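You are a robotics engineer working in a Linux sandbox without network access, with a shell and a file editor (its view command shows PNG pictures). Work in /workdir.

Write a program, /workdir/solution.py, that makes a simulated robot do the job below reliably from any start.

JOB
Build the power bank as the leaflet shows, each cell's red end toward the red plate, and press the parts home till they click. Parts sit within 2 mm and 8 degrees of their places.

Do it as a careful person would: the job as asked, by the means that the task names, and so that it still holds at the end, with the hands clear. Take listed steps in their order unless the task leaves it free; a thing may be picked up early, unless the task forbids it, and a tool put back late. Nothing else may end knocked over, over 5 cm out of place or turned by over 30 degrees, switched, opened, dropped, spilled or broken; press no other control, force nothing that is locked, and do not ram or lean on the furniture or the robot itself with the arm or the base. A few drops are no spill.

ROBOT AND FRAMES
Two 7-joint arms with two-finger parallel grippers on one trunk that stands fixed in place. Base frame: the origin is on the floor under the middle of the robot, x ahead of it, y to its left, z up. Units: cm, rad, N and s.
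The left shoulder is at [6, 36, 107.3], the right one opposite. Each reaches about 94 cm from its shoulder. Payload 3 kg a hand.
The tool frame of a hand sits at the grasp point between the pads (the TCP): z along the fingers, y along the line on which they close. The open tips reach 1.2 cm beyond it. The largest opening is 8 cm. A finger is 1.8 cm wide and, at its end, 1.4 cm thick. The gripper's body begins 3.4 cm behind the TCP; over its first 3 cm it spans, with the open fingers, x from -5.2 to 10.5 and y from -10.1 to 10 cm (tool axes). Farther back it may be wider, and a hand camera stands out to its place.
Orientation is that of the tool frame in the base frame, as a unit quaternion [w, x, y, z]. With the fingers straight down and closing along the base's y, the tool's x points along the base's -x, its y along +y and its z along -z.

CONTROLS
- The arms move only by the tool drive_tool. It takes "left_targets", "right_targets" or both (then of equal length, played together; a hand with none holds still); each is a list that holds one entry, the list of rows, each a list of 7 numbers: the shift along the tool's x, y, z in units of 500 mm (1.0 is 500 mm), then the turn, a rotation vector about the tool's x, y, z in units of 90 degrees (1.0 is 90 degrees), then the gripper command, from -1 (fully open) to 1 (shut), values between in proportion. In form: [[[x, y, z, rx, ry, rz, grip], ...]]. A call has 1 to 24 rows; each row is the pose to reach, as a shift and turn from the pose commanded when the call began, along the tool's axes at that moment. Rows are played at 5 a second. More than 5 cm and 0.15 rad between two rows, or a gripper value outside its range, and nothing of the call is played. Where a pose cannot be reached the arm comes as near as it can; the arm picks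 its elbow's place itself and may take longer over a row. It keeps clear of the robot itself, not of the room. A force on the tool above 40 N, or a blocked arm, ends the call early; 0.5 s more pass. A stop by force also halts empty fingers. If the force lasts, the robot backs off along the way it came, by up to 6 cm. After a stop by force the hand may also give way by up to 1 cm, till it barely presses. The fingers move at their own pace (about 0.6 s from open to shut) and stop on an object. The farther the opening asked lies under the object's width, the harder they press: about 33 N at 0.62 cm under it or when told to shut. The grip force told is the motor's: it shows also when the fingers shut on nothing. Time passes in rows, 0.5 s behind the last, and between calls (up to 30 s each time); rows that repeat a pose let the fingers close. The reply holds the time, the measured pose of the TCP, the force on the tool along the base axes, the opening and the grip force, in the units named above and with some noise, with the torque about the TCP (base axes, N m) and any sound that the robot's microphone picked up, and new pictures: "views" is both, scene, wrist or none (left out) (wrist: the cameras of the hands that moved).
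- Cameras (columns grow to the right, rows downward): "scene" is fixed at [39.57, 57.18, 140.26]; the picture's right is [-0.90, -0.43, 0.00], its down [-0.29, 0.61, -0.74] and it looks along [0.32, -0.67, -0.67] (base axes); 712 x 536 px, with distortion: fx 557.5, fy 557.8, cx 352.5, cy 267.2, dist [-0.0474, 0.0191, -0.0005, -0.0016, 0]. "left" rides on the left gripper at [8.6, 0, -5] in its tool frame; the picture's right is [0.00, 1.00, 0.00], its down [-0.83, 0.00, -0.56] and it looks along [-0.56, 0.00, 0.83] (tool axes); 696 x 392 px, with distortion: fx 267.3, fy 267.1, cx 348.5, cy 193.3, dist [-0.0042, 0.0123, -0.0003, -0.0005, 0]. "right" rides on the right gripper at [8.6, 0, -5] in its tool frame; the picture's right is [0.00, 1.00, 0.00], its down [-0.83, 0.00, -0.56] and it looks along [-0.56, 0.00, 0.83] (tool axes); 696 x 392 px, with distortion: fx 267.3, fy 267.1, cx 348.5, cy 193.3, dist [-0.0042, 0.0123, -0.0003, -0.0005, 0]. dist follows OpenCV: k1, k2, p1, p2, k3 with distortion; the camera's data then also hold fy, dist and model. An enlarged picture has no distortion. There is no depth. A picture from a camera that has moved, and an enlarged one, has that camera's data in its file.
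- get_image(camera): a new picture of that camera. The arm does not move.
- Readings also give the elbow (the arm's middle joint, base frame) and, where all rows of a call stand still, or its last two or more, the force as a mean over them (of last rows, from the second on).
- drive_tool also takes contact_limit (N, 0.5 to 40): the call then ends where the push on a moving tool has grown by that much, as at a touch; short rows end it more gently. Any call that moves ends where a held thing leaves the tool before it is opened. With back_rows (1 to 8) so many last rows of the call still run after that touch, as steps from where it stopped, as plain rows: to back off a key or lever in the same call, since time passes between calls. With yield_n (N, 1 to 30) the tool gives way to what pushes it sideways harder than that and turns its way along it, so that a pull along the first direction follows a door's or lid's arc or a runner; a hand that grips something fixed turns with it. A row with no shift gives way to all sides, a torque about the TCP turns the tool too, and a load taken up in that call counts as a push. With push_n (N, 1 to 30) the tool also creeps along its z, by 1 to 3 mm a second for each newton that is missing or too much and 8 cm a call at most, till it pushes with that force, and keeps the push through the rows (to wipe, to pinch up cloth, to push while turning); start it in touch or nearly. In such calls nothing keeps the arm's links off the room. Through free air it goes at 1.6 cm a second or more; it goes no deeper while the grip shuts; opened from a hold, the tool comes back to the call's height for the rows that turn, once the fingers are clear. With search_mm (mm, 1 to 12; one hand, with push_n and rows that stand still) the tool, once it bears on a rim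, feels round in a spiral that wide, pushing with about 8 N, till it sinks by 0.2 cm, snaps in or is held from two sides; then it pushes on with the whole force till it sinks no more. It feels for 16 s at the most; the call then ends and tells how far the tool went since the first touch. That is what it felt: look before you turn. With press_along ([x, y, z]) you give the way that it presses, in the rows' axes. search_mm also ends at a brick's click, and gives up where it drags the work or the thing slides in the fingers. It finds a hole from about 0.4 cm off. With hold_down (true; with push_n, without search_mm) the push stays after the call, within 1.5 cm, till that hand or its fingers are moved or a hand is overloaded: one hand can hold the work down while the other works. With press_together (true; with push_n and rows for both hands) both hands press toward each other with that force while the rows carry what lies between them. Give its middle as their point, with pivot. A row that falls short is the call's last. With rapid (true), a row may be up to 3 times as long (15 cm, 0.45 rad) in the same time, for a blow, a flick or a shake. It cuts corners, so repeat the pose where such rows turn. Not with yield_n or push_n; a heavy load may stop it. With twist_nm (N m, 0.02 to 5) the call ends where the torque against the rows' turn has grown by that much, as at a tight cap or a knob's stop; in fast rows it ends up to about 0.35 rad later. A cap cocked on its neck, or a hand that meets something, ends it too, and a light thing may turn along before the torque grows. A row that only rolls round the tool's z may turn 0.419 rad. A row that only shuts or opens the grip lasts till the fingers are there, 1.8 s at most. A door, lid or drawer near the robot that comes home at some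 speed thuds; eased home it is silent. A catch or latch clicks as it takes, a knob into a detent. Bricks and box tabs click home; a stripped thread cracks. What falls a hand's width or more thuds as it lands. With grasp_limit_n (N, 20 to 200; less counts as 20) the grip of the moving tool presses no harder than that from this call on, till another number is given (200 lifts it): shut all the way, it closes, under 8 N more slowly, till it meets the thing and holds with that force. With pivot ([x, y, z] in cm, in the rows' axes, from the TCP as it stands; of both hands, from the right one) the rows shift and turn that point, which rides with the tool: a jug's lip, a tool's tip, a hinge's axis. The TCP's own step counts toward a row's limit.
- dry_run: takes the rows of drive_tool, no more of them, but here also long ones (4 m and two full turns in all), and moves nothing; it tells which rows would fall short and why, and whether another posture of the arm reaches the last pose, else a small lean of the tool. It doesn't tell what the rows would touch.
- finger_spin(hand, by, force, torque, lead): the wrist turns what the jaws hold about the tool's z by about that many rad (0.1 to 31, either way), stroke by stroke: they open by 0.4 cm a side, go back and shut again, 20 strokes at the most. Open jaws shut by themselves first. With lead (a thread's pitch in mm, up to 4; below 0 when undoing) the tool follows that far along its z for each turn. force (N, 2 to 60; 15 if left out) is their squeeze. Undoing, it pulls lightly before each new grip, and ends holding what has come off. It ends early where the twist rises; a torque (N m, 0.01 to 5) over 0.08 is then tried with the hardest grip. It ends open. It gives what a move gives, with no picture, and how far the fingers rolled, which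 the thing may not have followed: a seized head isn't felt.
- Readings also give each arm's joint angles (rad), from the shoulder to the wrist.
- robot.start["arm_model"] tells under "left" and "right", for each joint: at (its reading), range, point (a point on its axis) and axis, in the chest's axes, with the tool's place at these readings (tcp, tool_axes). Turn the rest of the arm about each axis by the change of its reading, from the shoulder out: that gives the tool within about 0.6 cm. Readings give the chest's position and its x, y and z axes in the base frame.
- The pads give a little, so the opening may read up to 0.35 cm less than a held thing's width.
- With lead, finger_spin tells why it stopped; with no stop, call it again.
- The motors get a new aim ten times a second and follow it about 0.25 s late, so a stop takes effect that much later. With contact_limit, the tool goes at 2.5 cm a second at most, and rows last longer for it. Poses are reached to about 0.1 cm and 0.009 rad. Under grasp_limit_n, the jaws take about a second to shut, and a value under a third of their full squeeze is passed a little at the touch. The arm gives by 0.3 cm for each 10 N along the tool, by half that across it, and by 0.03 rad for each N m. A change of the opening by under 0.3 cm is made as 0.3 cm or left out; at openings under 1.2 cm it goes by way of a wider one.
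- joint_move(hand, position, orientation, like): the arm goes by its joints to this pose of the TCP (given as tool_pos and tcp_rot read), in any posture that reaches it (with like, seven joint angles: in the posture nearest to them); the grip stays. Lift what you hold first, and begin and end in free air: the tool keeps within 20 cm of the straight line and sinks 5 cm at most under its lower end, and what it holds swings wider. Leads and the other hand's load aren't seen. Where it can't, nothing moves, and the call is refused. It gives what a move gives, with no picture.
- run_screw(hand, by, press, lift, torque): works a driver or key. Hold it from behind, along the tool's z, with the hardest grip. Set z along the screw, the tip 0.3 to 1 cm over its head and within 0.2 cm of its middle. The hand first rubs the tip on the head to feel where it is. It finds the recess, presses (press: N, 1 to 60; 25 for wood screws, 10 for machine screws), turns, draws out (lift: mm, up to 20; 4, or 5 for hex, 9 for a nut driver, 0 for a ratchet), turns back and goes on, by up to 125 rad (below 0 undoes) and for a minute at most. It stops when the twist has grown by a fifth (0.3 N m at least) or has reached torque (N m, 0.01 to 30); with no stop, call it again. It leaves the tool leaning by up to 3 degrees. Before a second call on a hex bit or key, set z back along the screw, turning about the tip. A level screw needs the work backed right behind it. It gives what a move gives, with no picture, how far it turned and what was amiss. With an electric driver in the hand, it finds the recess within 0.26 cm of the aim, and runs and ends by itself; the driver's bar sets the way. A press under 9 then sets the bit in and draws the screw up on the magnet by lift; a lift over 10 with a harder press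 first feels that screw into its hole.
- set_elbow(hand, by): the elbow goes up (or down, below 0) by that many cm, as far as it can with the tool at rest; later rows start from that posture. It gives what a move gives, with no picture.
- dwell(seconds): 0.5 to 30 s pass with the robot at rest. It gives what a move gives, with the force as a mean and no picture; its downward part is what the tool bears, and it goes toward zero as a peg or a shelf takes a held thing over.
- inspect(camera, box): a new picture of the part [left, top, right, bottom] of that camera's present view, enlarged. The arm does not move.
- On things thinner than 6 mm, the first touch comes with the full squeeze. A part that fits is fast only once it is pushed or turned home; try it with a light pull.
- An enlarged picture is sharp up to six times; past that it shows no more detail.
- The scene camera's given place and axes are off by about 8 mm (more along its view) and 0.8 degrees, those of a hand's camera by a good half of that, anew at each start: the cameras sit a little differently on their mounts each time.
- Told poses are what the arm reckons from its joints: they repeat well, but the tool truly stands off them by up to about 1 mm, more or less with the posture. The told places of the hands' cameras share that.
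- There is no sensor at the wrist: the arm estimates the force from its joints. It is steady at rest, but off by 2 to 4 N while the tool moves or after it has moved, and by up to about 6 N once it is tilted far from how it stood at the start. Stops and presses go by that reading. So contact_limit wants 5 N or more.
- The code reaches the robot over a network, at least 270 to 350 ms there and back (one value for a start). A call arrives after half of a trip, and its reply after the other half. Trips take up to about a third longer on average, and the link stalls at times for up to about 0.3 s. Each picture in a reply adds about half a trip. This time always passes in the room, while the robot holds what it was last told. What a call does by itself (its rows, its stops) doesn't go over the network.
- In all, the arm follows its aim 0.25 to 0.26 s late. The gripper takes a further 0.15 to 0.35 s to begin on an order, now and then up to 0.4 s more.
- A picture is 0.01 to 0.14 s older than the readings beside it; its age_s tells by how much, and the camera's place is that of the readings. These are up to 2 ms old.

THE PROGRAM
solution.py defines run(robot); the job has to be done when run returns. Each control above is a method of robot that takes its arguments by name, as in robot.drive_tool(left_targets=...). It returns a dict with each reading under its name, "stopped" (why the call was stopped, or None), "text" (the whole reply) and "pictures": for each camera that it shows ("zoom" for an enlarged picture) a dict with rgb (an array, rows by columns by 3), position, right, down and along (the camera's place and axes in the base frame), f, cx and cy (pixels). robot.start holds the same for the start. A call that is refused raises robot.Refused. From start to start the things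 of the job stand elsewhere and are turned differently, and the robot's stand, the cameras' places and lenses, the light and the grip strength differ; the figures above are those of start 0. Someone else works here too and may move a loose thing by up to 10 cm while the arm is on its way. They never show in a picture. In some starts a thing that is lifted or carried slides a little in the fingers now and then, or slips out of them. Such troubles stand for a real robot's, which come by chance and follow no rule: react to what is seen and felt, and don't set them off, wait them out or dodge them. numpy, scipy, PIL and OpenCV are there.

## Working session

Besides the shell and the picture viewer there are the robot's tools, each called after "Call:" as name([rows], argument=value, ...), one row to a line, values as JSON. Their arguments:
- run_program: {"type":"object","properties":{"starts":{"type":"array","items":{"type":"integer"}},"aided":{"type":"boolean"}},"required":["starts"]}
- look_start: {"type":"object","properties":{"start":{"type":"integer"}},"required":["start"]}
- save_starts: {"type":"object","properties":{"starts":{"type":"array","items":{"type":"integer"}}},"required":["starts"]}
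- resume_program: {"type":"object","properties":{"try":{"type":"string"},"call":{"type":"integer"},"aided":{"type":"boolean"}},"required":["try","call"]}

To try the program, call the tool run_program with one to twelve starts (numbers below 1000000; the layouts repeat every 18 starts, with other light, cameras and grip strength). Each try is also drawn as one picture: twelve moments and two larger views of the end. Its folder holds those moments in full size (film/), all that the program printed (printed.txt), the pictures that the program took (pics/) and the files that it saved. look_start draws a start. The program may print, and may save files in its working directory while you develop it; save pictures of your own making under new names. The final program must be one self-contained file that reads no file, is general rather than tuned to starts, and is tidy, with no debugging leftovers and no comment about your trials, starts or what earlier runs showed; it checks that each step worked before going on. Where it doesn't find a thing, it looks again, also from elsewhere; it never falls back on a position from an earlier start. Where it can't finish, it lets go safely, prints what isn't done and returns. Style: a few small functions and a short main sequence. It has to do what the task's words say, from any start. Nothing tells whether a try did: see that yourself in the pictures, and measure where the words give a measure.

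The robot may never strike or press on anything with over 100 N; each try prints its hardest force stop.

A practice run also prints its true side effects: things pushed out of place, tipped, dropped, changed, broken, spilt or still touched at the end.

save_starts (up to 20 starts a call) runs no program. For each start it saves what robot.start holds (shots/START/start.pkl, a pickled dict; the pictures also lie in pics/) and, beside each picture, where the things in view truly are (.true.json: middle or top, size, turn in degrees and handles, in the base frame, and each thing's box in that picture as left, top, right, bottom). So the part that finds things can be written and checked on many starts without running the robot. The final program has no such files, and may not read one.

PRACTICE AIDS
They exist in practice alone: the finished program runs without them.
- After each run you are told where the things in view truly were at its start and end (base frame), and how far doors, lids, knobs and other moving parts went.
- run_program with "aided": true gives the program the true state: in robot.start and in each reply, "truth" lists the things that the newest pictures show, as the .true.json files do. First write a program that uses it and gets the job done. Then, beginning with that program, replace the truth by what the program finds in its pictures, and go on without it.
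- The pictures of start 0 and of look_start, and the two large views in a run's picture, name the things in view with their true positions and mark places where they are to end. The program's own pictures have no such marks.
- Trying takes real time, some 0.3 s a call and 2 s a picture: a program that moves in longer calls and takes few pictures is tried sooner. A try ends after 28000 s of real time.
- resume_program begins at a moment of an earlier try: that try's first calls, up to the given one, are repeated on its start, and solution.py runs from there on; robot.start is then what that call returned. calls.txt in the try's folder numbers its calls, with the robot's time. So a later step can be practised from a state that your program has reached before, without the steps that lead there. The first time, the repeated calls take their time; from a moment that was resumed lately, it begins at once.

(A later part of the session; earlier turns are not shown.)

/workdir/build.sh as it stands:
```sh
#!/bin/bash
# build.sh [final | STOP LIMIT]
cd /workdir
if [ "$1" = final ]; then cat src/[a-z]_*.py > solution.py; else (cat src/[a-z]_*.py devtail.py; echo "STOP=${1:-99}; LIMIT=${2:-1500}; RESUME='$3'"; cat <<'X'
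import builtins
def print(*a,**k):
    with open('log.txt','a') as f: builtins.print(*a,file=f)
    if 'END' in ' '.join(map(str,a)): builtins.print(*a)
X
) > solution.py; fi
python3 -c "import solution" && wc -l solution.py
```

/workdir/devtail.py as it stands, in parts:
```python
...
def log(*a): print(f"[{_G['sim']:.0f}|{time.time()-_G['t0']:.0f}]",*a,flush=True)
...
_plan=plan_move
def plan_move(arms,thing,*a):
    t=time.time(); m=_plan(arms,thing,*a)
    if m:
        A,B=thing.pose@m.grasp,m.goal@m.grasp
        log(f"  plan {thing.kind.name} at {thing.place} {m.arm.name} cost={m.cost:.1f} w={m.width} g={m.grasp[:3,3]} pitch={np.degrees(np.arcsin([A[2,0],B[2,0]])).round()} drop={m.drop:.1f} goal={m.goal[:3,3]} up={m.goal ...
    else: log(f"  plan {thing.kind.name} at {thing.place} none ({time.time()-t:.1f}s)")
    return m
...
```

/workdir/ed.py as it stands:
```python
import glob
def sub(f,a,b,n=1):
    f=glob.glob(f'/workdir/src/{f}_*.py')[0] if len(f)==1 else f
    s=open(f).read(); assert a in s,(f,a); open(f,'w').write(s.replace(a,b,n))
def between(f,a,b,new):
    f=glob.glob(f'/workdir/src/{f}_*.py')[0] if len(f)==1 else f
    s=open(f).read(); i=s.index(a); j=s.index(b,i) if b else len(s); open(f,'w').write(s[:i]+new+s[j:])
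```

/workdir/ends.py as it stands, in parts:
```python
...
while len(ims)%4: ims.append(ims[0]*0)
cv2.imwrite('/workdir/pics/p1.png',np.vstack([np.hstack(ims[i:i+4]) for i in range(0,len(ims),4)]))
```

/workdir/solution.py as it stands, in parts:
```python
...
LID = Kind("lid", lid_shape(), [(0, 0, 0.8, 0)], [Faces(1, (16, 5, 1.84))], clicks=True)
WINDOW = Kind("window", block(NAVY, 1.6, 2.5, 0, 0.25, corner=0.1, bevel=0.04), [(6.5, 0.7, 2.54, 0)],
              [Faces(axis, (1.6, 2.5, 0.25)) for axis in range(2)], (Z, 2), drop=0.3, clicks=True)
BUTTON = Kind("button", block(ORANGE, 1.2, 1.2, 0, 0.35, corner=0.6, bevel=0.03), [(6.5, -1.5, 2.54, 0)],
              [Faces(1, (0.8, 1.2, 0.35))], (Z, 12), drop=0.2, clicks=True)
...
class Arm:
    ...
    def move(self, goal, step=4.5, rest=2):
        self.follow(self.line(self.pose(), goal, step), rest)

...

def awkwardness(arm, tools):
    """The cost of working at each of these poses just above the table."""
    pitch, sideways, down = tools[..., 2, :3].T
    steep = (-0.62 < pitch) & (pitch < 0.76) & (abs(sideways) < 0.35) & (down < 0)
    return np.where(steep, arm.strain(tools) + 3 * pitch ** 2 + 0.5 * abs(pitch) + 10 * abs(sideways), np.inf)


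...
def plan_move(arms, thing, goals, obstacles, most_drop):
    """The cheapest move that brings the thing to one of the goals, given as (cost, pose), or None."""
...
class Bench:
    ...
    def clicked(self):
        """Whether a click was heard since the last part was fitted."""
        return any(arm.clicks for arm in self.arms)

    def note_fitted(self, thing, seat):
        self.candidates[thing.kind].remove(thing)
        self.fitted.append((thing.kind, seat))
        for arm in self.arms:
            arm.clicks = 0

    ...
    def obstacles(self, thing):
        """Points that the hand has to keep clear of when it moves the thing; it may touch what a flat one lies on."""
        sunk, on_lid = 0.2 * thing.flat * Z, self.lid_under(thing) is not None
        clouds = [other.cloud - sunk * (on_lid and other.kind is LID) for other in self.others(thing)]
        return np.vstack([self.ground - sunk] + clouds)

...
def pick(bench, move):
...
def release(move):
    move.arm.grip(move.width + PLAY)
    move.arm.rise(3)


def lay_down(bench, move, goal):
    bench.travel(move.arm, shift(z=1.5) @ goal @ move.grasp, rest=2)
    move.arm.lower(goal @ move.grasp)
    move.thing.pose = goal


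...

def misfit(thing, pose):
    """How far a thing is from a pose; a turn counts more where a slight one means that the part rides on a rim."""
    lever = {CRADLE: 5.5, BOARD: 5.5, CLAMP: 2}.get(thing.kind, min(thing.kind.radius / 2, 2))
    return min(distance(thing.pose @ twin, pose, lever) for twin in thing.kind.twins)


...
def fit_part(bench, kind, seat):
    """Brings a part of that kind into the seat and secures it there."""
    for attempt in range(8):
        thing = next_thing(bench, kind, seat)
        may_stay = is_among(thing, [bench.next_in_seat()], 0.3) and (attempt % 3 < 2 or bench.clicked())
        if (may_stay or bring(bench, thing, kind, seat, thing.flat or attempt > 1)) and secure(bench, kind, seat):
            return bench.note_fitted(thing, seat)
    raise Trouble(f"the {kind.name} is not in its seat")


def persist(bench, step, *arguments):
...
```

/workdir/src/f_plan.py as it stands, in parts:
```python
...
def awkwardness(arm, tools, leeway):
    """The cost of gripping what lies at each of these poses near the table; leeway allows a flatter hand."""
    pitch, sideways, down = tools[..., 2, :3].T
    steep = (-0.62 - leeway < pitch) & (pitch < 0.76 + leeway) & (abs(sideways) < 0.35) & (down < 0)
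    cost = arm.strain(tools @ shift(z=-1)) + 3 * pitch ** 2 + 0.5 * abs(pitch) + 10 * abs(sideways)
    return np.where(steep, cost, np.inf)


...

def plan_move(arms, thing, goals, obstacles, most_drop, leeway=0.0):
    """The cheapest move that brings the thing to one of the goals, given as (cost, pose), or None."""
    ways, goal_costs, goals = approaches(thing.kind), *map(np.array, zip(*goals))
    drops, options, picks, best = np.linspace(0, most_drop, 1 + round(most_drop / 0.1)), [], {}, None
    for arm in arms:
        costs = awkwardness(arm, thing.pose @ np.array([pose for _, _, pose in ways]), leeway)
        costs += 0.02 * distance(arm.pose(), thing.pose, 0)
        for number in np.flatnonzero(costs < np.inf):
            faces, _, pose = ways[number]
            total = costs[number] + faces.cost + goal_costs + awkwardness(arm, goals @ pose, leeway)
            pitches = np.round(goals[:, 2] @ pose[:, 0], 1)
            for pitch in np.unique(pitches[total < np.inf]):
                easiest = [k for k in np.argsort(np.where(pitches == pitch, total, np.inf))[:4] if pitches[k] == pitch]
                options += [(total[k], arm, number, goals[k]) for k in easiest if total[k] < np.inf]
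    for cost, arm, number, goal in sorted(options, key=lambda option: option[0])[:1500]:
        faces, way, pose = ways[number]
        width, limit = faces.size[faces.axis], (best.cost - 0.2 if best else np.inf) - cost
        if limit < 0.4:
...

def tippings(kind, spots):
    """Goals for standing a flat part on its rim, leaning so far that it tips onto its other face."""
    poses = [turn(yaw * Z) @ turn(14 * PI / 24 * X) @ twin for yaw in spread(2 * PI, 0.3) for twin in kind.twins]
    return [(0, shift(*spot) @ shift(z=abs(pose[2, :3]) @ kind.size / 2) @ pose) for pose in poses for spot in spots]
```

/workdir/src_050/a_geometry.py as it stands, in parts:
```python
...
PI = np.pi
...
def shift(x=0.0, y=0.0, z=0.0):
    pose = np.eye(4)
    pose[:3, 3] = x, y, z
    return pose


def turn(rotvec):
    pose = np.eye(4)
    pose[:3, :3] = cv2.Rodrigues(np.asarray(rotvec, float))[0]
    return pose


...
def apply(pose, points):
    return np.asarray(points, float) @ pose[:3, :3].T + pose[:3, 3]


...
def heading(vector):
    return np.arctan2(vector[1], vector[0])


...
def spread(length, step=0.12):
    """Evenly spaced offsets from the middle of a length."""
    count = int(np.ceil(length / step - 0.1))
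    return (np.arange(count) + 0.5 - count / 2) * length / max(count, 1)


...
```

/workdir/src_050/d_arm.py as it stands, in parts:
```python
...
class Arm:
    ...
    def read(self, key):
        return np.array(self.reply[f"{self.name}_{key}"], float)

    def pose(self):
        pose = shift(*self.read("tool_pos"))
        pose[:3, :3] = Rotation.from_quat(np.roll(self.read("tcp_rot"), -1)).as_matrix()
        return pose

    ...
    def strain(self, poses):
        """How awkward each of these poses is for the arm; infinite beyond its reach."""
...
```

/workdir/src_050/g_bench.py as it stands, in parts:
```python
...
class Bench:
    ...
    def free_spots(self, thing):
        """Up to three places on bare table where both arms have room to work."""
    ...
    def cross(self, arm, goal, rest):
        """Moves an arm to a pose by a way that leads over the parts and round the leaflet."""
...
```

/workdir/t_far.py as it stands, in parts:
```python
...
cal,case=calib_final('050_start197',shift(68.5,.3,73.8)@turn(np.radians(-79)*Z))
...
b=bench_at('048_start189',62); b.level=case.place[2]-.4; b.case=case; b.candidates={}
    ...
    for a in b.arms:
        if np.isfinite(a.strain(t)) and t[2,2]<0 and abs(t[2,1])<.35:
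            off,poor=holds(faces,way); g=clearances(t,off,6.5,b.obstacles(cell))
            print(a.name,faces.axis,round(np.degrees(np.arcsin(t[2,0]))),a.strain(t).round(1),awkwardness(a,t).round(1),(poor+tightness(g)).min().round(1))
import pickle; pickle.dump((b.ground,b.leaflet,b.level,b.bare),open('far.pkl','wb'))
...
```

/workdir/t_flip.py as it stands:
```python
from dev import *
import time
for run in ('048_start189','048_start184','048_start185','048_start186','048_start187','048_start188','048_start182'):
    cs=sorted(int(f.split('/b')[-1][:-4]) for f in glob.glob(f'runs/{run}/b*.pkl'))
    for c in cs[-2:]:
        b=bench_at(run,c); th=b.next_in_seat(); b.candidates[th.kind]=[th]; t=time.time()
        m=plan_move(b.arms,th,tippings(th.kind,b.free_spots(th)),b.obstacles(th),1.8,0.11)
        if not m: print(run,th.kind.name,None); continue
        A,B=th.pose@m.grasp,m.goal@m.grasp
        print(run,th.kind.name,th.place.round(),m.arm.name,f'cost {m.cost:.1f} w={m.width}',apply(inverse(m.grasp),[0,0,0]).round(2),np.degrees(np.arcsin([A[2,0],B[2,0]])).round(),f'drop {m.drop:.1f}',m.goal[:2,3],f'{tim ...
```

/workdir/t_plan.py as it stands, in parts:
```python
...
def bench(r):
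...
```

```bash
cd /workdir && python3 - <<'E'
from ed import *
between('f','def tippings(',None,'''def tippings(kind, spots):
    """Goals for standing a flat part on its rim, leaning so far that it tips onto a spot with its other face up."""
    leaning = [turn(14 * PI / 24 * X) @ turn(k * PI / 2 * Z) for k in range(4)]
    poses = [shift(*(Y + Z) * (abs(pose[2, :3]) @ kind.size) / 2) @ pose for pose in leaning]
    return [(0, shift(*spot) @ turn(yaw * Z) @ pose) for spot in spots for yaw in spread(2 * PI, 0.2) for pose in poses]
''')
sub('t_flip.py','b.free_spots(th)','[apply(b.case.pose,2.24*Z)]+b.free_spots(th)')
sub('t_far.py','np.isfinite(a.strain(t))','np.isfinite(a.strain(t@shift(z=-1)))')
sub('t_far.py','awkwardness(a,t)','awkwardness(a,t,0)')
E
python3 t_flip.py; python3 t_far.py | tail -n +4; cat > t_span.py <<'E'
from dev import *
sh=np.array([6,36,107.3])
for p in (30,37.5,45,52.5,60):
    a=np.sin(np.radians(p))*np.array([np.cos(-.087),np.sin(-.087),0])-np.cos(np.radians(p))*Z
    f=np.array([91.2,20.1,74.3])-21.7*a-sh; print(p,np.hypot(f@a,np.linalg.norm(np.cross(f,a))-8.8))
E
python3 t_span.py
```

```text
048_start189 button [ 58. -21.  78.] right cost 16.0 w=1.2 [-0.7   0.    0.97] [ 60. -45.] drop 0.6 [ 60.644 -14.369] 1.7s
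048_start189 window [ 60. -21.  78.] right cost 20.1 w=1.6 [-0.3  0.   1.6] [ 60. -45.] drop 0.8 [ 60.775 -13.726] 1.5s
048_start184 button None
048_start184 window None
048_start185 button [61. -4. 78.] left cost 20.9 w=1.2 [-0.7   0.    0.97] [ 60. -45.] drop 1.7 [62.243  2.325] 1.4s
048_start185 window [63. -4. 78.] left cost 20.1 w=1.6 [-0.3  0.   1.6] [ 60. -45.] drop 0.7 [62.364  1.625] 1.4s
048_start186 button [57. -5. 76.] right cost 21.3 w=1.2 [-0.7   0.    0.97] [ 60. -45.] drop 1.8 [59.132  2.315] 1.5s
048_start186 window [60. -5. 76.] right cost 20.9 w=1.6 [-0.3  0.   1.6] [ 60. -45.] drop 1.0 [59.333  2.89 ] 1.3s
048_start187 button [ 59. -13.  77.] right cost 20.8 w=1.2 [-0.7   0.    0.97] [ 60. -45.] drop 1.7 [60.942 -5.657] 1.7s
048_start187 window [ 61. -13.  77.] right cost 20.2 w=1.6 [-0.3  0.   1.6] [ 60. -45.] drop 0.8 [61.242 -5.129] 1.4s
048_start188 button [50.  4. 77.] left cost 15.8 w=1.2 [-0.7   0.    0.97] [ 60. -45.] drop 0.6 [52.627 10.193] 1.9s
048_start188 window [53.  4. 77.] left cost 16.7 w=1.6 [-0.3  0.   1.6] [ 60. -45.] drop 0.0 [52.892  9.568] 1.1s
048_start182 button [59.  6. 77.] right cost 18.0 w=1.2 [-0.7   0.    0.97] [ 60. -45.] drop 0.4 [59.748 -0.018] 1.6s
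048_start182 window [57.  6. 77.] right cost 18.3 w=1.6 [-0.3  0.   1.6] [ 60. -45.] drop 0.2 [59.908  0.585] 1.4s
left 0 37 inf 5.5 1.1
left 0 45 inf 5.6 1.0
left 0 52 inf inf 2.9
left 0 60 inf inf inf
left 0 82 inf inf inf
left 0 90 inf inf inf
left 0 -83 inf inf inf
left 0 -60 inf inf inf
left 0 -53 inf inf inf
left 0 -45 inf inf inf
left 0 -38 inf 4.7 7.1
[91.168 20.164 74.218] 0.851308538200805
[66.682  5.26  74.444] 0.6546803046389671
[68.516  5.422 74.709] 0.6413321560491422
[67.767 -1.888 74.375] 0.5991762013325369
30 70.72451094433606
37.5 69.78693077659227
45 69.35454426559876
52.5 69.43085114548043
60 69.96392908906095
```

```bash
cd /workdir && python3 - <<'E'
from ed import *
between('f','def tippings(',None,'''def tippings(kind, top):
    """Goals for standing a flat part on its rim, leaning so far that it tips over onto the middle of a narrow top."""
    leaning = [turn(14 * PI / 24 * X) @ turn(k * PI / 2 * Z) for k in range(4)]
    poses = [shift(*(Y + Z) * (abs(pose[2, :3]) @ kind.size) / 2) @ pose for pose in leaning]
    return [(10 * np.sin(yaw) ** 2, top @ turn(yaw * Z) @ pose) for yaw in spread(2 * PI, 0.2) for pose in poses]
''')
sub('t_flip.py','[apply(b.case.pose,2.24*Z)]+b.free_spots(th)','b.case.pose@shift(z=2.24)')
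sub('t_flip.py',"for run in ('048_start189','048_start184','048_start185','048_start186','048_start187','048_start188','048_start182'):","R={int(d.split('start')[1])%18:d[5:] for d in sorted(glob.glob('runs/0[34]*')) if len(glob.glob(d+'/b*.pkl'))>=17 and 'fitted 17' in open(d+'/log.txt').read()}\nfor _,run in sorted(R.items()):")
sub('t_flip.py',"print(run,th.kind.name,None)","print(run,th.kind.name,None,b.case.place,np.degrees(heading(b.case.pose[:3,0])))")
sub('t_flip.py',",m.goal[:2,3],f'{time.time()-t:.1f}s'",",[m.arm.strain(T).round(1).item() for T in (A,B)],A[:2,2].round(1),B[:2,2].round(1)")
E
python3 t_flip.py
```

```text
030_start144 button [ 67. -19.  78.] right cost 16.4 w=1.2 [-0.7   0.    0.97] [ 60. -45.] drop 0.6 [0.4, 0.2] [ 0.9 -0.1] [0.7 0. ]
030_start144 window [ 69. -19.  78.] right cost 17.1 w=1.6 [0.3  0.   1.34] [-45.  60.] drop 0.0 [0.2, 0.3] [ 0.7 -0. ] [ 0.9 -0.1]
030_start145 button [ 68. -10.  77.] right cost 16.5 w=1.2 [-0.7   0.    0.97] [ 60. -45.] drop 0.6 [0.4, 0.2] [0.9 0. ] [0.7 0.1]
030_start145 window [ 71. -10.  77.] right cost 17.2 w=1.6 [0.3  0.   1.34] [-45.  60.] drop 0.0 [0.3, 0.3] [0.7 0. ] [ 0.9 -0.1]
048_start182 button [59.  6. 77.] left cost 16.5 w=1.2 [-0.7   0.    0.97] [ 60. -45.] drop 0.6 [0.3, 0.3] [0.8 0.2] [0.7 0.1]
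048_start182 window [57.  6. 77.] left cost 17.2 w=1.6 [ 0.3  -0.    1.34] [-45.  60.] drop 0.0 [0.4, 0.2] [0.7 0.2] [0.8 0.3]
048_start183 button [52. -5. 77.] right cost 16.4 w=1.2 [-0.7   0.    0.97] [ 60. -45.] drop 0.6 [0.2, 0.4] [ 0.8 -0.3] [-0.6  0.3]
048_start183 window [54. -6. 77.] right cost 17.0 w=1.6 [-0.3  0.   1.6] [ 60. -45.] drop 0.0 [0.2, 0.3] [ 0.8 -0.3] [-0.6  0.3]
048_start184 button None [56.214  4.183 75.019] 2.6836588756420383
048_start184 window None [56.245  4.102 75.024] 1.8659525688465337
048_start185 button [61. -4. 78.] right cost 16.6 w=1.2 [-0.7   0.    0.97] [ 60. -45.] drop 0.6 [0.3, 0.3] [0.9 0.1] [0.7 0.1]
048_start185 window [63. -4. 78.] right cost 17.3 w=1.6 [0.3  0.   1.34] [-45.  60.] drop 0.0 [0.3, 0.3] [0.7 0. ] [ 0.9 -0. ]
048_start186 button [57. -5. 76.] right cost 16.5 w=1.2 [-0.7   0.    0.97] [ 60. -45.] drop 0.6 [0.3, 0.3] [0.9 0. ] [0.7 0.1]
048_start186 window [60. -5. 76.] right cost 17.2 w=1.6 [0.3  0.   1.34] [-45.  60.] drop 0.0 [0.3, 0.3] [0.7 0. ] [ 0.9 -0.1]
048_start187 button [ 59. -13.  77.] right cost 16.4 w=1.2 [-0.7   0.    0.97] [ 60. -45.] drop 0.6 [0.3, 0.3] [ 0.9 -0.1] [0.7 0. ]
048_start187 window [ 61. -13.  77.] right cost 17.1 w=1.6 [0.3  0.   1.34] [-45.  60.] drop 0.0 [0.3, 0.3] [ 0.7 -0.1] [ 0.9 -0.2]
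048_start188 button [50.  4. 77.] left cost 16.1 w=1.2 [-0.7   0.    0.97] [ 60. -45.] drop 0.6 [0.0, 0.2] [0.1 0.9] [ 0.7 -0.1]
048_start188 window [53.  4. 77.] left cost 17.1 w=1.6 [-0.3  0.   1.6] [ 60. -45.] drop 0.0 [0.3, 0.2] [ 0.9 -0.1] [ 0.7 -0.1]
048_start189 button [ 58. -21.  78.] right cost 16.3 w=1.2 [-0.7   0.    0.97] [ 60. -45.] drop 0.6 [0.4, 0.3] [ 0.9 -0.1] [0.7 0. ]
048_start189 window [ 60. -21.  78.] right cost 17.0 w=1.6 [0.3  0.   1.34] [-45.  60.] drop 0.0 [0.3, 0.3] [ 0.7 -0.1] [ 0.9 -0.2]
045_start172 button [47. 11. 76.] left cost 15.9 w=1.2 [-0.7   0.    0.97] [ 60. -45.] drop 0.6 [0.0, 0.1] [0.  0.9] [ 0.  -0.7]
045_start172 window [47.  9. 76.] left cost 16.5 w=1.6 [-0.3  0.   1.6] [ 60. -45.] drop 0.0 [0.0, 0.1] [0.  0.9] [ 0.  -0.7]
045_start173 button [68. -8. 77.] right cost 16.6 w=1.2 [-0.7   0.    0.97] [ 60. -45.] drop 0.6 [0.4, 0.2] [0.9 0.1] [0.7 0.1]
045_start173 window [70. -8. 77.] right cost 17.2 w=1.6 [0.3  0.   1.34] [-45.  60.] drop 0.0 [0.2, 0.3] [0.7 0.1] [ 0.9 -0. ]
045_start174 button [ 62. -10.  76.] right cost 16.5 w=1.2 [-0.7   0.    0.97] [ 60. -45.] drop 0.6 [0.4, 0.3] [0.9 0. ] [0.7 0.1]
045_start174 window [ 64. -10.  76.] right cost 17.1 w=1.6 [0.3  0.   1.34] [-45.  60.] drop 0.0 [0.3, 0.3] [ 0.7 -0. ] [ 0.9 -0.1]
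045_start175 button [66. -3. 77.] right cost 16.6 w=1.2 [-0.7   0.    0.97] [ 60. -45.] drop 0.6 [0.3, 0.3] [ 0.9 -0. ] [0.7 0.1]
045_start175 window [68. -3. 77.] right cost 17.3 w=1.6 [0.3  0.   1.34] [-45.  60.] drop 0.0 [0.3, 0.3] [ 0.7 -0. ] [ 0.9 -0.1]
```

```bash
cd /workdir && python3 - <<'E'
from ed import *
between('f','def awkwardness(','    cost = arm.strain','''def awkwardness(arm, tools, swing):
    """The cost of gripping what lies at each of these poses near the table; swing shifts the range of the pitch."""
    pitch, sideways, down = tools[..., 2, :3].T
    steep = (-0.62 < pitch - swing) & (pitch - swing < 0.76) & (abs(sideways) < 0.35) & (down < 0)
''')
sub('f','most_drop, leeway=0.0):','most_drop, swing=0.0):')
sub('f','in ways]), leeway)','in ways]), swing)')
sub('f','goals @ pose, leeway)','goals @ pose, -swing)')
sub('h','def misfit(','''def turn_over(bench, thing):
    """Turns a flat part over on top of the lid: its faces look alike, but it does not click in upside down."""
    top = bench.case.pose @ LID.seats[0] @ shift(z=LID.size[2] / 2)
    if move := plan_move(bench.arms, thing, tippings(thing.kind, top), bench.obstacles(thing), 0.8, swing=0.11):
        pick(bench, move)
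        lay_down(bench, move, shift(z=move.drop + 0.05) @ move.goal)
        release(move)


def misfit(''')
sub('h','''            return bench.note_fitted(thing, seat)
''','''            return bench.note_fitted(thing, seat)
        if may_stay and thing.flat and attempt % 4 == 3 and not bench.clicked():
            turn_over(bench, thing)
''')
E
cat > flip.py <<'E'
_sec=secure; _fl_done=set()
def secure(bench,kind,seat):
    if kind in (BUTTON,WINDOW) and kind not in _fl_done and not bench.clicked():
        _fl_done.add(kind); log('DEV FLIP'); turn_over(bench,bench.candidates[kind][0]); return False
    return _sec(bench,kind,seat)
E
python3 t_flip.py | awk '{print $2, ($3=="None"?"None":"ok")}' | sort | uniq -c; ./build.sh 99 2500 /workdir/runs/048_start189/b675.pkl; cat flip.py >> solution.py
```

```text
      1 button None
     13 button ok
      1 window None
     13 window ok
1798 solution.py
```

Call:
resume_program(try="048_start189", call=675)

```text
start 189: the program ran to its end; ended at 1661 s after 23 calls; force stops 0; side effects: none; picture: runs/051_start189/film.png
truly, at the start (base frame, cm): power bank case middle [60.4, -14.7, 75.2], turned -95.0 degrees; minus plate middle [71.8, 10.2, 76.1], turned -95.0 degrees; plus plate middle [71.4, 6.0, 76.1], turned -95.0 degrees; minus plate middle [71.1, 1.8, 76.1], turned -95.0 degrees; cell cradle middle [53.6, -4.6, 75.3], turned 128.0 degrees; lithium cell middle [70.8, 17.8, 75.7], turned -63.0 degrees; lithium cell middle [55.5, 22.4, 75.7], turned 64.0 degrees; cell cradle middle [72.0, -18.1, 75.3], turned 90.0 degrees; lithium cell middle [80.5, 12.6, 75.7], turned 63.0 degrees; lithium cell middle [61.2, 16.0, 75.9], turned 106.0 degrees; control board middle [56.8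, -31.3, 76.4], turned -92.0 degrees; cell clamp middle [69.4, -6.0, 75.3], turned -11.0 degrees; cell clamp middle [51.8, -13.2, 75.3], turned -110.0 degrees; charge meter middle [69.9, -12.7, 75.4], turned 86.0 degrees; switch block middle [73.9, -10.8, 75.3], turned 135.0 degrees; power bank lid middle [46.5, -27.0, 75.7], turned -109.0 degrees
truly, at the end (base frame, cm): power bank case middle [60.4, -14.9, 75.2], turned -95.0 degrees; minus plate middle [59.9, -20.0, 75.9], turned -95.0 degrees; charge meter middle [60.4, -21.4, 76.2], turned 86.0 degrees; switch block middle [58.5, -21.3, 76.2], turned -94.0 degrees; power bank lid middle [60.4, -14.9, 76.5], turned -95.0 degrees; meter window middle [69.6, -30.8, 76.0], turned -92.0 degrees; button cap middle [58.3, -21.3, 77.6], turned -88.0 degrees; black parts mat middle [62.5, -33.5, 75.3], turned -92.0 degrees; cell board middle [61.0, 7.0, 75.3], turned -95.0 degrees; leaflet middle [91.9, -17.8, 88.0], turned -88.0 degrees
[1661|68] END CRASH TypeError("plan_move() got an unexpected keyword argument 'swing'. Did you mean 
[1661|68] END fitted 15 MB 237
```

```bash
cd /workdir && python3 - <<'E'
from ed import *
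sub('devtail.py','def plan_move(arms,thing,*a):','def plan_move(arms,thing,*a,**k):'); sub('devtail.py','_plan(arms,thing,*a)','_plan(arms,thing,*a,**k)')
E
./build.sh 99 2500 /workdir/runs/048_start189/b675.pkl; cat flip.py >> solution.py
```

```text
1798 solution.py
```

Call:
resume_program(try="048_start189", call=675)

```text
start 189: the program ran to its end; ended at 2378 s after 282 calls; force stops 0; side effects: none; picture: runs/052_start189/film.png
truly, at the start (base frame, cm): power bank case middle [60.4, -14.7, 75.2], turned -95.0 degrees; minus plate middle [71.8, 10.2, 76.1], turned -95.0 degrees; plus plate middle [71.4, 6.0, 76.1], turned -95.0 degrees; minus plate middle [71.1, 1.8, 76.1], turned -95.0 degrees; cell cradle middle [53.6, -4.6, 75.3], turned 128.0 degrees; lithium cell middle [70.8, 17.8, 75.7], turned -63.0 degrees; lithium cell middle [55.5, 22.4, 75.7], turned 64.0 degrees; cell cradle middle [72.0, -18.1, 75.3], turned 90.0 degrees; lithium cell middle [80.5, 12.6, 75.7], turned 63.0 degrees; lithium cell middle [61.2, 16.0, 75.9], turned 106.0 degrees; control board middle [56.8, -31.3, 76.4], turned -92.0 degrees; cell clamp middle [69.4, -6.0, 75.3], turned -11.0 degrees; cell clamp middle [51.8, -13.2, 75.3], turned -110.0 degrees; charge meter middle [69.9, -12.7, 75.4], turned 86.0 degrees; switch block middle [73.9, -10.8, 75.3], turned 135.0 degrees; power bank lid middle [46.5, -27.0, 75.7], turned -109.0 degrees
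truly, at the end (base frame, cm): power bank case middle [60.4, -14.3, 75.2], turned -95.0 degrees; power bank lid middle [60.4, -14.3, 76.5], turned -95.0 degrees; meter window middle [60.5, -20.8, 77.5], turned -96.0 degrees; button cap middle [58.3, -20.6, 77.5], turned -65.0 degrees; black parts mat middle [62.5, -33.5, 75.3], turned -92.0 degrees
[2378|804] END fitted 17 MB 259
```

```bash
cd /workdir && grep -v "track\|feel press\|SURVEY" runs/052_start189/log.txt | cut -c1-175 | sed 's/  */ /g'
```

```text
[0|1] PART button 15 call 677
[1610|13] examine(0.78) up=[ 0.02 -0. 1. ] button p[147, 148] s=0.93 dw=[ 0.03 -0.01 -0.09] r=[-0.2 -1.1 1.6] 
[1610|21] plan button at [ 69.43 -36.42 76.09] right cost=7.4 w=1.2 g=[-0. 0. 1.07] pitch=[-1. -0.] drop=0.2 goal=[ 58.2 -21.19 77.61] up=1.00 (7.3s)
[1628|28] pick button p[149] s=0.97 dw=[-0.01 -0.02 0.03] r=[ 0. -0.1 0. ] 
[1634|30] feel <genexpr> #685 from [0.02 0.04 1.75] end [ 0.01 -0.08 0.04] r=[-0.2 -0.1 0.2] F=[ 0.5 -0.6 2.1] gap=1.77
[1644|39] held button p[150] s=0.57 dw=[-0.03 0.04 0. ] r=[-0.1 -0.1 -0. ] 
[1651|50] held button p[151] s=0.63 dw=[-0. -0.03 -0. ] r=[ 0. -0.3 0. ] 
[1661|72] feel lower #694 from [ 0.03 -0.02 0.25] end [ 0.03 -0.03 0. ] r=[-0.2 0. 0.1] F=[1.2 0.5 0.1] gap=1.06
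[1665|75] DEV FLIP
[1665|75] plan button at [ 58.25 -21.26 77.5 ] right cost=15.5 w=1.2 g=[ 0. -0.49 1.09] pitch=[ 60. -45.] drop=0.6 goal=[ 60.91 -14.91 78.05] up=-0.26 (0.3s)
[1674|79] pick button p[152] s=0.76 dw=[ 0.07 -0.03 0.01] r=[-0. -0. -0.] 
[1680|83] feel <genexpr> #701 from [ 0. -0.03 1.77] end [0.01 0.03 0.18] r=[ 0.3 0. -0.1] F=[0.4 1.2 1. ] gap=1.77
[1681|85] feel pick #702 from [0.01 0.03 0.78] end [0.07 0.04 0.76] r=[0.2 0.4 0. ] F=[-0.4 1.9 0.9] gap=1.77
[1698|103] feel lower #707 from [ 0.06 -0.04 1.53] end [-0.04 0.06 0.12] r=[ 0.1 -0. -0.2] F=[-1.7 0.7 2.6] gap=1.06
[1711|112] unwind right [-2.36 1.28 2.23 2.67 -0.86 1.58 0.41] [-0.38 -0.73 0.01 2.75 0. 1.11 -0.37]
[1720|120] examine(0.93) up=[0. 1. 0.05] button p[153, 154] s=0.72 dw=[-0.02 -0.06 -0.71] r=[ 1.4 28.4 -177.7] 
[1720|120] plan button at [ 60.89 -14.97 77.99] none (0.1s)
[1720|122] plan button at [ 60.89 -14.97 77.99] right cost=12.7 w=1.2 g=[-0. 0.89 0.67] pitch=[ 49. -23.] drop=0.3 goal=[46. -7.75 75.24] up=0.97 (1.5s)
[1733|128] pick button p[155] s=0.53 dw=[-0.03 -0.02 -0. ] r=[ 0.1 -0.1 -0. ] 
[1739|131] feel <genexpr> #720 from [-0.02 -0.05 1.82] end [ 0.07 0.01 -0. ] r=[ 0.2 -0.2 0.1] F=[-1.6 1.4 0.2] gap=1.77
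[1756|147] feel lower #725 from [-0.01 0.06 1.42] end [ 0.04 -0. -0.02] r=[-0.1 -0.2 -0.4] F=[-1.1 -0.5 0.5] gap=1.06
[1768|157] examine(0.72) up=[ 0.01 -0.01 1. ] button p[156, 157] s=0.94 dw=[-0.05 -0.04 -0.5 ] r=[-15.8 -0.4 0.6] 
[1768|162] plan button at [45.95 -7.79 75.09] right cost=7.7 w=1.2 g=[ 0. -0. 1.07] pitch=[-1. -0.] drop=0.2 goal=[ 58.25 -21.26 77.5 ] up=1.00 (4.4s)
[1787|169] unwind right [-2.48 1.14 2.27 2.68 -0.77 1.45 0.3 ] [-0.39 -0.71 0.01 2.75 0.02 1.11 -0.41]
[1791|172] pick button p[158] s=0.95 dw=[-0. -0.08 -0.02] r=[ 0. -0.1 -0. ] 
[1797|174] feel <genexpr> #737 from [ 0. -0. 1.82] end [ 0.02 0.04 -0.03] r=[-0.1 0.1 -0. ] F=[-0.4 0.6 1.1] gap=1.81
[1798|175] feel pick #738 from [0.02 0.04 0.57] end [0.03 0.04 0.52] r=[-0.1 0.1 -0. ] F=[0. 0.9 1.3] gap=1.81
[1807|183] held button p[159] s=0.80 dw=[ 0.01 -0.01 -0. ] r=[0.1 0. 0. ] 
[1815|194] held button p[160] s=0.62 dw=[0.01 0.01 0. ] r=[ 0.1 -0. -0. ] 
[1832|230] feel lower #749 from [-0.02 0.05 0.29] end [ 0. -0.03 0.04] r=[-0.1 -0.2 -0.1] F=[0.4 1.5 1.3] gap=1.04
[1849|258] seated button p[161, 162] s=0.95 dw=[-0.01 0.01 0.03] r=[1.8 0.7 0.3] 
[1871|273] REPLY 764 None {'heard': 'snap'} []
[1872|276] press #765 F=[9.7, 18.7, 1.1] moved [-0.06 -0.03 -0.06]
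[1882|288] seated button p[163, 164] s=0.94 dw=[-0. -0. 0.06] r=[ 1.8 0.6 -0.1] 
[1882|288] PART window 16 call 770
[1897|302] examine(0.72) up=[ 0.01 -0. 1. ] window p[165, 166] s=0.69 dw=[ 0.07 -0.03 -0.16] r=[-0.1 -0.5 -0.7] 
[1897|304] plan window at [ 69.58 -30.83 76.01] right cost=6.5 w=1.6 g=[-0. -0. 1.02] pitch=[-0. -0.] drop=0.3 goal=[ 60.46 -21.35 77.45] up=1.00 (1.6s)
[1910|310] pick window p[167] s=0.60 dw=[-0.01 -0.01 0.04] r=[-0.5 0.2 -0. ] 
[1916|312] feel <genexpr> #778 from [-0.05 -0.03 1.83] end [-0.01 -0.02 -0.09] r=[-0. -0. -0.1] F=[ 0.1 1.3 -0.8] gap=2.19
[1926|321] held window p[168] s=0.40 dw=[0.06 0.07 0.01] r=[-0. -0.4 -0.7] 
[1934|332] held window p[169] s=0.35 dw=[-0.04 -0.03 -0.01] r=[ 0.2 -0.5 -0.1] 
[1945|349] feel lower #790 from [-0.02 0.06 0.27] end [-0.09 0.04 0.03] r=[ 0.3 -0. 0.1] F=[1.5 0.6 0.5] gap=1.48
[1955|364] DEV FLIP
[1955|364] plan window at [ 60.49 -21.37 77.43] right cost=16.0 w=1.6 g=[ 0. -1.24 1.06] pitch=[ 60. -45.] drop=0.0 goal=[ 61.61 -14.82 78.64] up=-0.26 (0.1s)
[1966|370] pick window p[170] s=0.64 dw=[ 0.01 -0.01 0.01] r=[0. 0. 0.6] 
[1971|373] feel <genexpr> #801 from [-0.02 0.02 1.8 ] end [ 0.04 -0.01 0.31] r=[ 0.2 -0.4 -0.2] F=[-1.2 2.6 3.2] gap=2.19
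[1973|376] feel <genexpr> #802 from [ 0.04 -0.01 0.31] end [0.04 0.01 0.3 ] r=[-0.2 0.4 0.3] F=[-1.8 2.7 2.7] gap=2.19
[1975|379] feel pick #803 from [0.04 0.01 0.9 ] end [-0.01 0.01 0.9 ] r=[-0.1 0.3 0.2] F=[-1.1 2.3 2.3] gap=2.19
[1991|399] feel lower #808 from [-0. 0.04 1.5 ] end [ 0.02 -0.05 0. ] r=[0.1 0.1 0.2] F=[-0.6 0.5 1.6] gap=1.48
[2005|406] unwind right [-2.37 1.27 2.22 2.67 -0.86 1.56 0.4 ] [-0.39 -0.72 0. 2.75 0.01 1.11 -0.39]
[2014|414] examine(0.69) up=[ 0.03 -0.02 1. ] window p[171, 172] s=0.79 dw=[-1.2 -0.08 -1.19] r=[104.1 -0.1 -2. ] 
[2014|415] plan window at [ 60.42 -14.9 77.51] right cost=7.5 w=1.6 g=[-0. -0. 1.08] pitch=[-1. -0.] drop=0.2 goal=[ 60.49 -21.37 77.43] up=1.00 (1.0s)
[2021|419] pick window p[173] s=0.45 dw=[0. 0.03 0.04] r=[-0.1 0.4 0.4] 
[2027|423] feel <genexpr> #820 from [-0. -0.02 1.83] end [ 0.04 -0.02 0.06] r=[ 0.1 -0. -0.1] F=[ 1.2 -0.5 2.8] gap=2.2
[2029|425] feel pick #821 from [ 0.04 -0.02 0.66] end [ 0.02 -0.01 0.67] r=[ 0.1 -0. -0.1] F=[-0.1 0.3 1.9] gap=2.2
[2036|436] held window p[174] s=0.37 dw=[-0.02 0. -0. ] r=[0. 0.6 0.4] 
[2044|446] held window p[175] s=0.33 dw=[0.02 0.01 0. ] r=[-0.1 0.3 0.1] 
[2050|455] feel lower #829 from [0.02 0.01 0.28] end [ 0.05 0. -0. ] r=[0.3 0.2 0.2] F=[ 1.7 -1.3 2.4] gap=1.48
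[2067|474] seated window p[176, 177] s=0.70 dw=[-0.01 -0. -0. ] r=[ 0.6 0.2 -0.5] 
[2091|498] press #846 F=[6.9, 17.9, 25.9, 34.6, 0.2] moved [-0.06 0.02 0.02]
[2100|508] examine(0.79) up=[-0.02 0. 1. ] window p[178, 179] s=0.67 dw=[-0.02 0.09 0.02] r=[ -1.8 0.4 179.8] 
[2100|509] plan window at [ 60.49 -21.23 77.44] right cost=7.9 w=1.6 g=[-0. -0. 1.08] pitch=[ 0. -0.] drop=0.2 goal=[ 60.48 -21.33 77.39] up=1.00 (0.9s)
[2107|512] pick window p[180] s=0.52 dw=[ 0.01 -0.03 0.02] r=[ 0.3 -0.2 -0.2] 
[2113|515] feel <genexpr> #855 from [0.02 0.03 1.8 ] end [0.01 0.04 0.17] r=[ 0. 0.1 -0.2] F=[-0.8 -0.9 2.5] gap=2.2
[2115|518] feel pick #856 from [0.01 0.04 0.77] end [0.02 0.04 0.76] r=[ 0. 0.1 -0.2] F=[-0.9 -1.3 2.8] gap=2.19
[2122|531] held window p[181] s=0.27 dw=[0.02 0.03 0. ] r=[-0.3 -0. -0.1] 
[2129|542] held window p[182] s=0.21 dw=[0.01 0.04 0. ] r=[-0.2 0. -0.1] 
[2141|557] feel lower #867 from [0.05 0. 0.26] end [-0.04 0.06 0.01] r=[ 0.1 -0.1 -0.1] F=[-0.8 0.5 2. ] gap=1.48
[2158|576] seated window p[183, 184] s=0.65 dw=[-0.06 -0. -0. ] r=[-1.7 1.5 0.9] 
[2183|602] press #885 F=[9.6, 18.4, 28.4, 33.1, 2.9] moved [-0.05 0. -0.01]
[2192|611] examine(0.67) up=[-0.03 -0.02 1. ] window p[185, 186] s=0.68 dw=[-0.09 0.02 0.07] r=[-1.3 1.6 0.9] 
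[2202|622] seated window p[187, 188] s=0.69 dw=[-0.05 -0.01 -0. ] r=[-1.5 1.6 0.8] 
[2226|646] press #902 F=[10.8, 19.4, 29.6, 34.0, 4.3] moved [-0.06 0.02 -0.01]
[2228|648] plan window at [ 60.49 -21.08 77.49] right cost=14.6 w=1.6 g=[ 0. -1.24 1.06] pitch=[ 59. -45.] drop=0.0 goal=[ 61.63 -14.48 78.62] up=-0.26 (0.1s)
[2236|653] pick window p[189] s=0.78 dw=[-0. 0.05 0.02] r=[ 0.1 0. -0. ] 
[2241|657] feel <genexpr> #908 from [0.01 0. 1.86] end [0.06 0. 0.26] r=[0.2 0.3 0.2] F=[-0.5 1.4 0.6] gap=2.17
[2243|660] feel pick #909 from [0.06 0. 0.86] end [0.13 0.02 0.83] r=[0.2 0.5 0. ] F=[-1.1 1.4 0.9] gap=2.17
[2259|678] feel lower #914 from [ 0.07 -0.02 1.52] end [-0.03 0.03 0.02] r=[-0.1 0. 0.1] F=[-2.1 -0.3 0.5] gap=1.48
[2273|686] unwind right [-2.37 1.26 2.23 2.67 -0.85 1.56 0.4 ] [-0.39 -0.72 0.01 2.75 0.01 1.11 -0.39]
[2282|693] examine(0.68) up=[ 0.02 -0.02 1. ] window p[190, 191] s=0.79 dw=[-1. -0.03 -1.14] r=[104.1 -2.1 0.1] 
[2282|695] plan window at [ 60.63 -14.51 77.53] right cost=6.6 w=1.6 g=[-0. -0. 1.08] pitch=[-1. -0.] drop=0.2 goal=[ 60.52 -21.03 77.41] up=1.00 (1.1s)
[2290|699] pick window p[192] s=0.46 dw=[-0.04 0.04 0.03] r=[-0.3 0.1 0.2] 
[2296|702] feel <genexpr> #926 from [-0.06 0.01 1.81] end [-0.01 -0.06 0.06] r=[-0. -0.1 0.1] F=[-0.5 0.1 4.1] gap=2.19
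[2298|705] feel pick #927 from [-0.01 -0.06 0.66] end [-0.01 -0.07 0.65] r=[0.3 0.4 0.1] F=[-0.2 0.5 2.3] gap=2.19
[2305|717] held window p[193] s=0.35 dw=[ 0.02 -0.05 0. ] r=[0.9 0.5 0.7] 
[2313|729] held window p[194] s=0.36 dw=[ 0.04 -0.01 0. ] r=[ 0.2 0.3 -0.1] 
[2325|754] feel lower #938 from [-0.04 0.03 0.19] end [ 0.1 -0.05 0.07] r=[-0.3 0.1 -0. ] F=[ 0.3 -0.1 1.2] gap=1.48
[2338|772] seated window p[195, 196] s=0.62 dw=[-0.03 0.02 -0. ] r=[ 1.9 1.7 -1.7] 
[2356|786] REPLY 950 None {'heard': 'snap'} []
[2358|788] press #951 F=[10.1, 18.8, 1.4] moved [-0.08 -0.05 -0.05]
[2367|800] seated window p[197, 198] s=0.65 dw=[-0. 0.01 0.05] r=[ 0.8 1.1 -0.6] 
[2378|804] END fitted 17 MB 259
```

```bash
cd /workdir; python3 - <<'E'
import cv2,numpy as np
def g(k):
    im=cv2.imread(f'runs/052_start189/p{k}.png'); h,w=im.shape[:2]; im=cv2.resize(im[h//2-80:h//2+80,w//2-80:w//2+80],(260,260),interpolation=cv2.INTER_CUBIC); cv2.putText(im,str(k),(3,20),0,0.6,(0,0,255),2); return im
cv2.imwrite('pics/p1.png',np.hstack([g(k) for k in (147,149,153,154,156,158)]))
E
awk '$1>=706 && $1<=726' runs/052_start189/q.txt | python3 -c "
import sys,re,numpy as np
from scipy.spatial.transform import Rotation as R
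for l in sys.stdin:
    v=[np.array(eval(x)) for x in re.findall(r'\[[^\]]*\]',l)]
    if l.split()[0] in('707','720','725'): M=R.from_quat(np.roll(v[3],-1)).as_matrix(); print(l.split()[0],v[2],'x',M[:,0].round(2),'z',M[:,2].round(2))"
```

```text
707 [ 59.55 -14.91  78.91] x [-0.71 -0.01 -0.7 ] z [ 0.7   0.   -0.71]
720 [ 60.31 -15.    78.91] x [0.65 0.02 0.76] z [ 0.76  0.02 -0.65]
725 [45.38 -8.   76.38] x [-0.86 -0.32 -0.39] z [ 0.37  0.13 -0.92]
```

View /workdir/pics/p1.png

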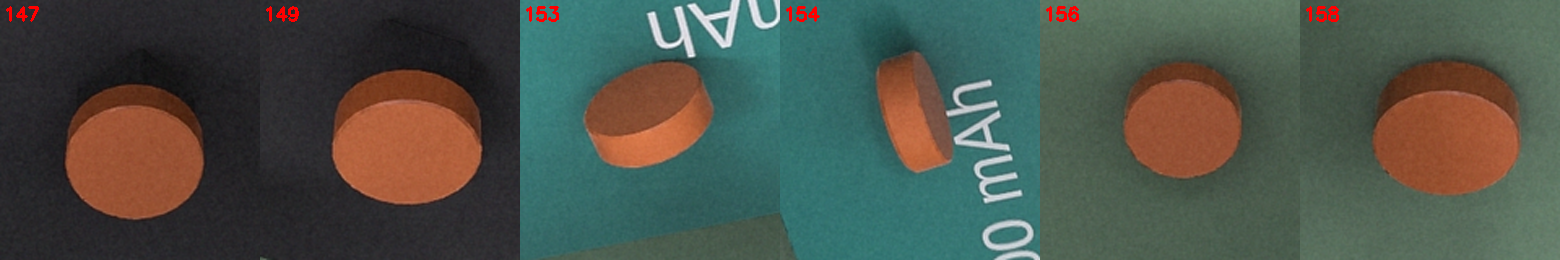

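```bash
cd /workdir && cat > flip.py <<'E'
_sec=secure; _fl_done=set()
def secure(bench,kind,seat):
    if kind in (BUTTON,WINDOW) and kind not in _fl_done and not bench.clicked():
        _fl_done.add(kind); log('DEV FLIP'); th=bench.candidates[kind][0]
        if kind is WINDOW: turn_over(bench,th); return False
        top = bench.case.pose @ LID.seats[0] @ shift(z=LID.size[2] / 2)
        G=[(0,top@turn(y*Z)@shift(0,.5,.61)@turn(16*PI/24*X)@turn(k*PI/2*Z)) for y in (0,PI) for k in range(4)]
        m=plan_move(bench.arms,th,G,bench.obstacles(th),2.5,swing=.26); pick(bench,m); lay_down(bench,m,shift(z=m.drop+.05)@m.goal); release(m); return False
    return _sec(bench,kind,seat)
E
./build.sh 16 2500 /workdir/runs/048_start189/b675.pkl; cat flip.py >> solution.py
```

```text
1798 solution.py
```

Call:
resume_program(try="048_start189", call=675)

```text
start 189: the program ran to its end; ended at 2083 s after 175 calls; force stops 0; side effects: none; picture: runs/053_start189/film.png
truly, at the start (base frame, cm): power bank case middle [60.4, -14.7, 75.2], turned -95.0 degrees; minus plate middle [71.8, 10.2, 76.1], turned -95.0 degrees; plus plate middle [71.4, 6.0, 76.1], turned -95.0 degrees; minus plate middle [71.1, 1.8, 76.1], turned -95.0 degrees; cell cradle middle [53.6, -4.6, 75.3], turned 128.0 degrees; lithium cell middle [70.8, 17.8, 75.7], turned -63.0 degrees; lithium cell middle [55.5, 22.4, 75.7], turned 64.0 degrees; cell cradle middle [72.0, -18.1, 75.3], turned 90.0 degrees; lithium cell middle [80.5, 12.6, 75.7], turned 63.0 degrees; lithium cell middle [61.2, 16.0, 75.9], turned 106.0 degrees; control board middle [56.8, -31.3, 76.4], turned -92.0 degrees; cell clamp middle [69.4, -6.0, 75.3], turned -11.0 degrees; cell clamp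 middle [51.8, -13.2, 75.3], turned -110.0 degrees; charge meter middle [69.9, -12.7, 75.4], turned 86.0 degrees; switch block middle [73.9, -10.8, 75.3], turned 135.0 degrees; power bank lid middle [46.5, -27.0, 75.7], turned -109.0 degrees
truly, at the end (base frame, cm): power bank case middle [60.4, -14.9, 75.2], turned -94.0 degrees; charge meter middle [60.6, -21.4, 76.2], turned 87.0 degrees; power bank lid middle [60.4, -14.9, 76.5], turned -95.0 degrees; meter window middle [69.6, -30.8, 76.0], turned -92.0 degrees; button cap middle [58.4, -21.2, 77.5], turned 15.0 degrees; black parts mat middle [62.5, -33.5, 75.3], turned -92.0 degrees; cell board middle [61.0, 7.0, 75.3], turned -95.0 degrees; leaflet middle [91.9, -17.8, 88.0], turned -88.0 degrees
[2082|489] END fitted 16 MB 255
```

```bash
cd /workdir && grep -v "track\|feel\|SURVEY\|held\|unwind\| pick " runs/053_start189/log.txt | cut -c1-175 | sed 's/  */ /g' | head -60
```

```text
[0|1] PART button 15 call 677
[1610|13] examine(0.78) up=[ 0.02 -0. 1. ] button p[147, 148] s=0.93 dw=[ 0.03 -0.02 -0.09] r=[-0.1 -1.1 2.5] 
[1610|19] plan button at [ 69.43 -36.43 76.09] right cost=7.4 w=1.2 g=[-0. 0. 1.07] pitch=[-1. -0.] drop=0.2 goal=[ 58.2 -21.19 77.61] up=1.00 (6.1s)
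[1659|66] DEV FLIP
[1659|66] plan button at [ 58.26 -21.27 77.5 ] right cost=21.1 w=1.2 g=[ 0. -0.64 1.02] pitch=[ 68. -53.] drop=1.8 goal=[ 60.81 -14.96 78.05] up=-0.50 (0.4s)
[1714|109] examine(0.93) up=[0.02 0. 1. ] button p[153, 154] s=0.96 dw=[-0.01 0.01 -2.3 ] r=[ 99.4 75.7 -44.8] 
[1714|112] plan button at [ 60.8 -14.96 77.6 ] right cost=6.7 w=1.2 g=[-0. -0. 1.07] pitch=[-1. -0.] drop=0.1 goal=[ 58.26 -21.27 77.5 ] up=1.00 (3.4s)
[1769|174] seated button p[158, 159] s=0.87 dw=[0.05 0.01 0. ] r=[5.7 1.1 0.1] 
[1797|198] press #745 F=[10.0, 20.8, 30.1, 32.0, 34.4, 1.8] moved [ 0.01 0.05 -0.08]
[1806|206] examine(0.96) up=[-0.03 0.02 1. ] button p[160, 161] s=0.88 dw=[0.11 0.1 0.07] r=[1.3 1.8 1.8] 
[1806|209] plan button at [ 58.41 -21.18 77.55] right cost=6.7 w=1.2 g=[ 0. -0. 1.07] pitch=[-2. -0.] drop=0.1 goal=[ 58.32 -21.22 77.49] up=1.00 (2.7s)
[1862|272] seated button p[165, 166] s=0.92 dw=[0.03 0.01 0. ] r=[ 1.2 1.3 -0. ] 
[1888|292] press #779 F=[9.5, 21.2, 29.5, 34.4, 2.4] moved [0.01 0.02 0. ]
[1898|300] examine(0.88) up=[-0.02 0.01 1. ] button p[167, 168] s=0.91 dw=[0.11 0.04 0.06] r=[0.3 1. 1.3] 
[1908|311] seated button p[169, 170] s=0.91 dw=[ 0.01 0.01 -0. ] r=[0.4 1.7 0.3] 
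[1931|331] press #796 F=[11.1, 19.9, 28.5, 35.1, 2.3] moved [-0.03 0.05 -0.06]
[1933|333] plan button at [ 58.53 -21.18 77.55] right cost=15.3 w=1.2 g=[ 0. -0.49 1.09] pitch=[ 60. -45.] drop=0.6 goal=[ 61.11 -14.85 78.05] up=-0.26 (0.3s)
[1988|375] examine(0.91) up=[ 0.03 -0. 1. ] button p[172, 173] s=0.91 dw=[-0.66 -0.04 -1.11] r=[ 84.4 70.3 -56. ] 
[1988|378] plan button at [ 60.45 -14.89 77.59] right cost=6.7 w=1.2 g=[-0. 0. 1.07] pitch=[-2. 0.] drop=0.1 goal=[ 58.5 -21.23 77.51] up=1.00 (3.2s)
[2050|461] seated button p[177, 178] s=0.95 dw=[-0.01 -0.02 0.03] r=[ 1.8 0.6 -0.1] 
[2071|475] REPLY 844 None {'heard': 'snap'} []
[2073|477] press #845 F=[10.2, 19.9, 2.1] moved [-0.11 -0.02 -0.04]
[2082|489] seated button p[179, 180] s=0.94 dw=[-0. -0. 0.06] r=[1.7 0.8 0.2] 
[2082|489] PART window 16 call 850
[2082|489] dev stop
[2082|489] END fitted 16 MB 255
```

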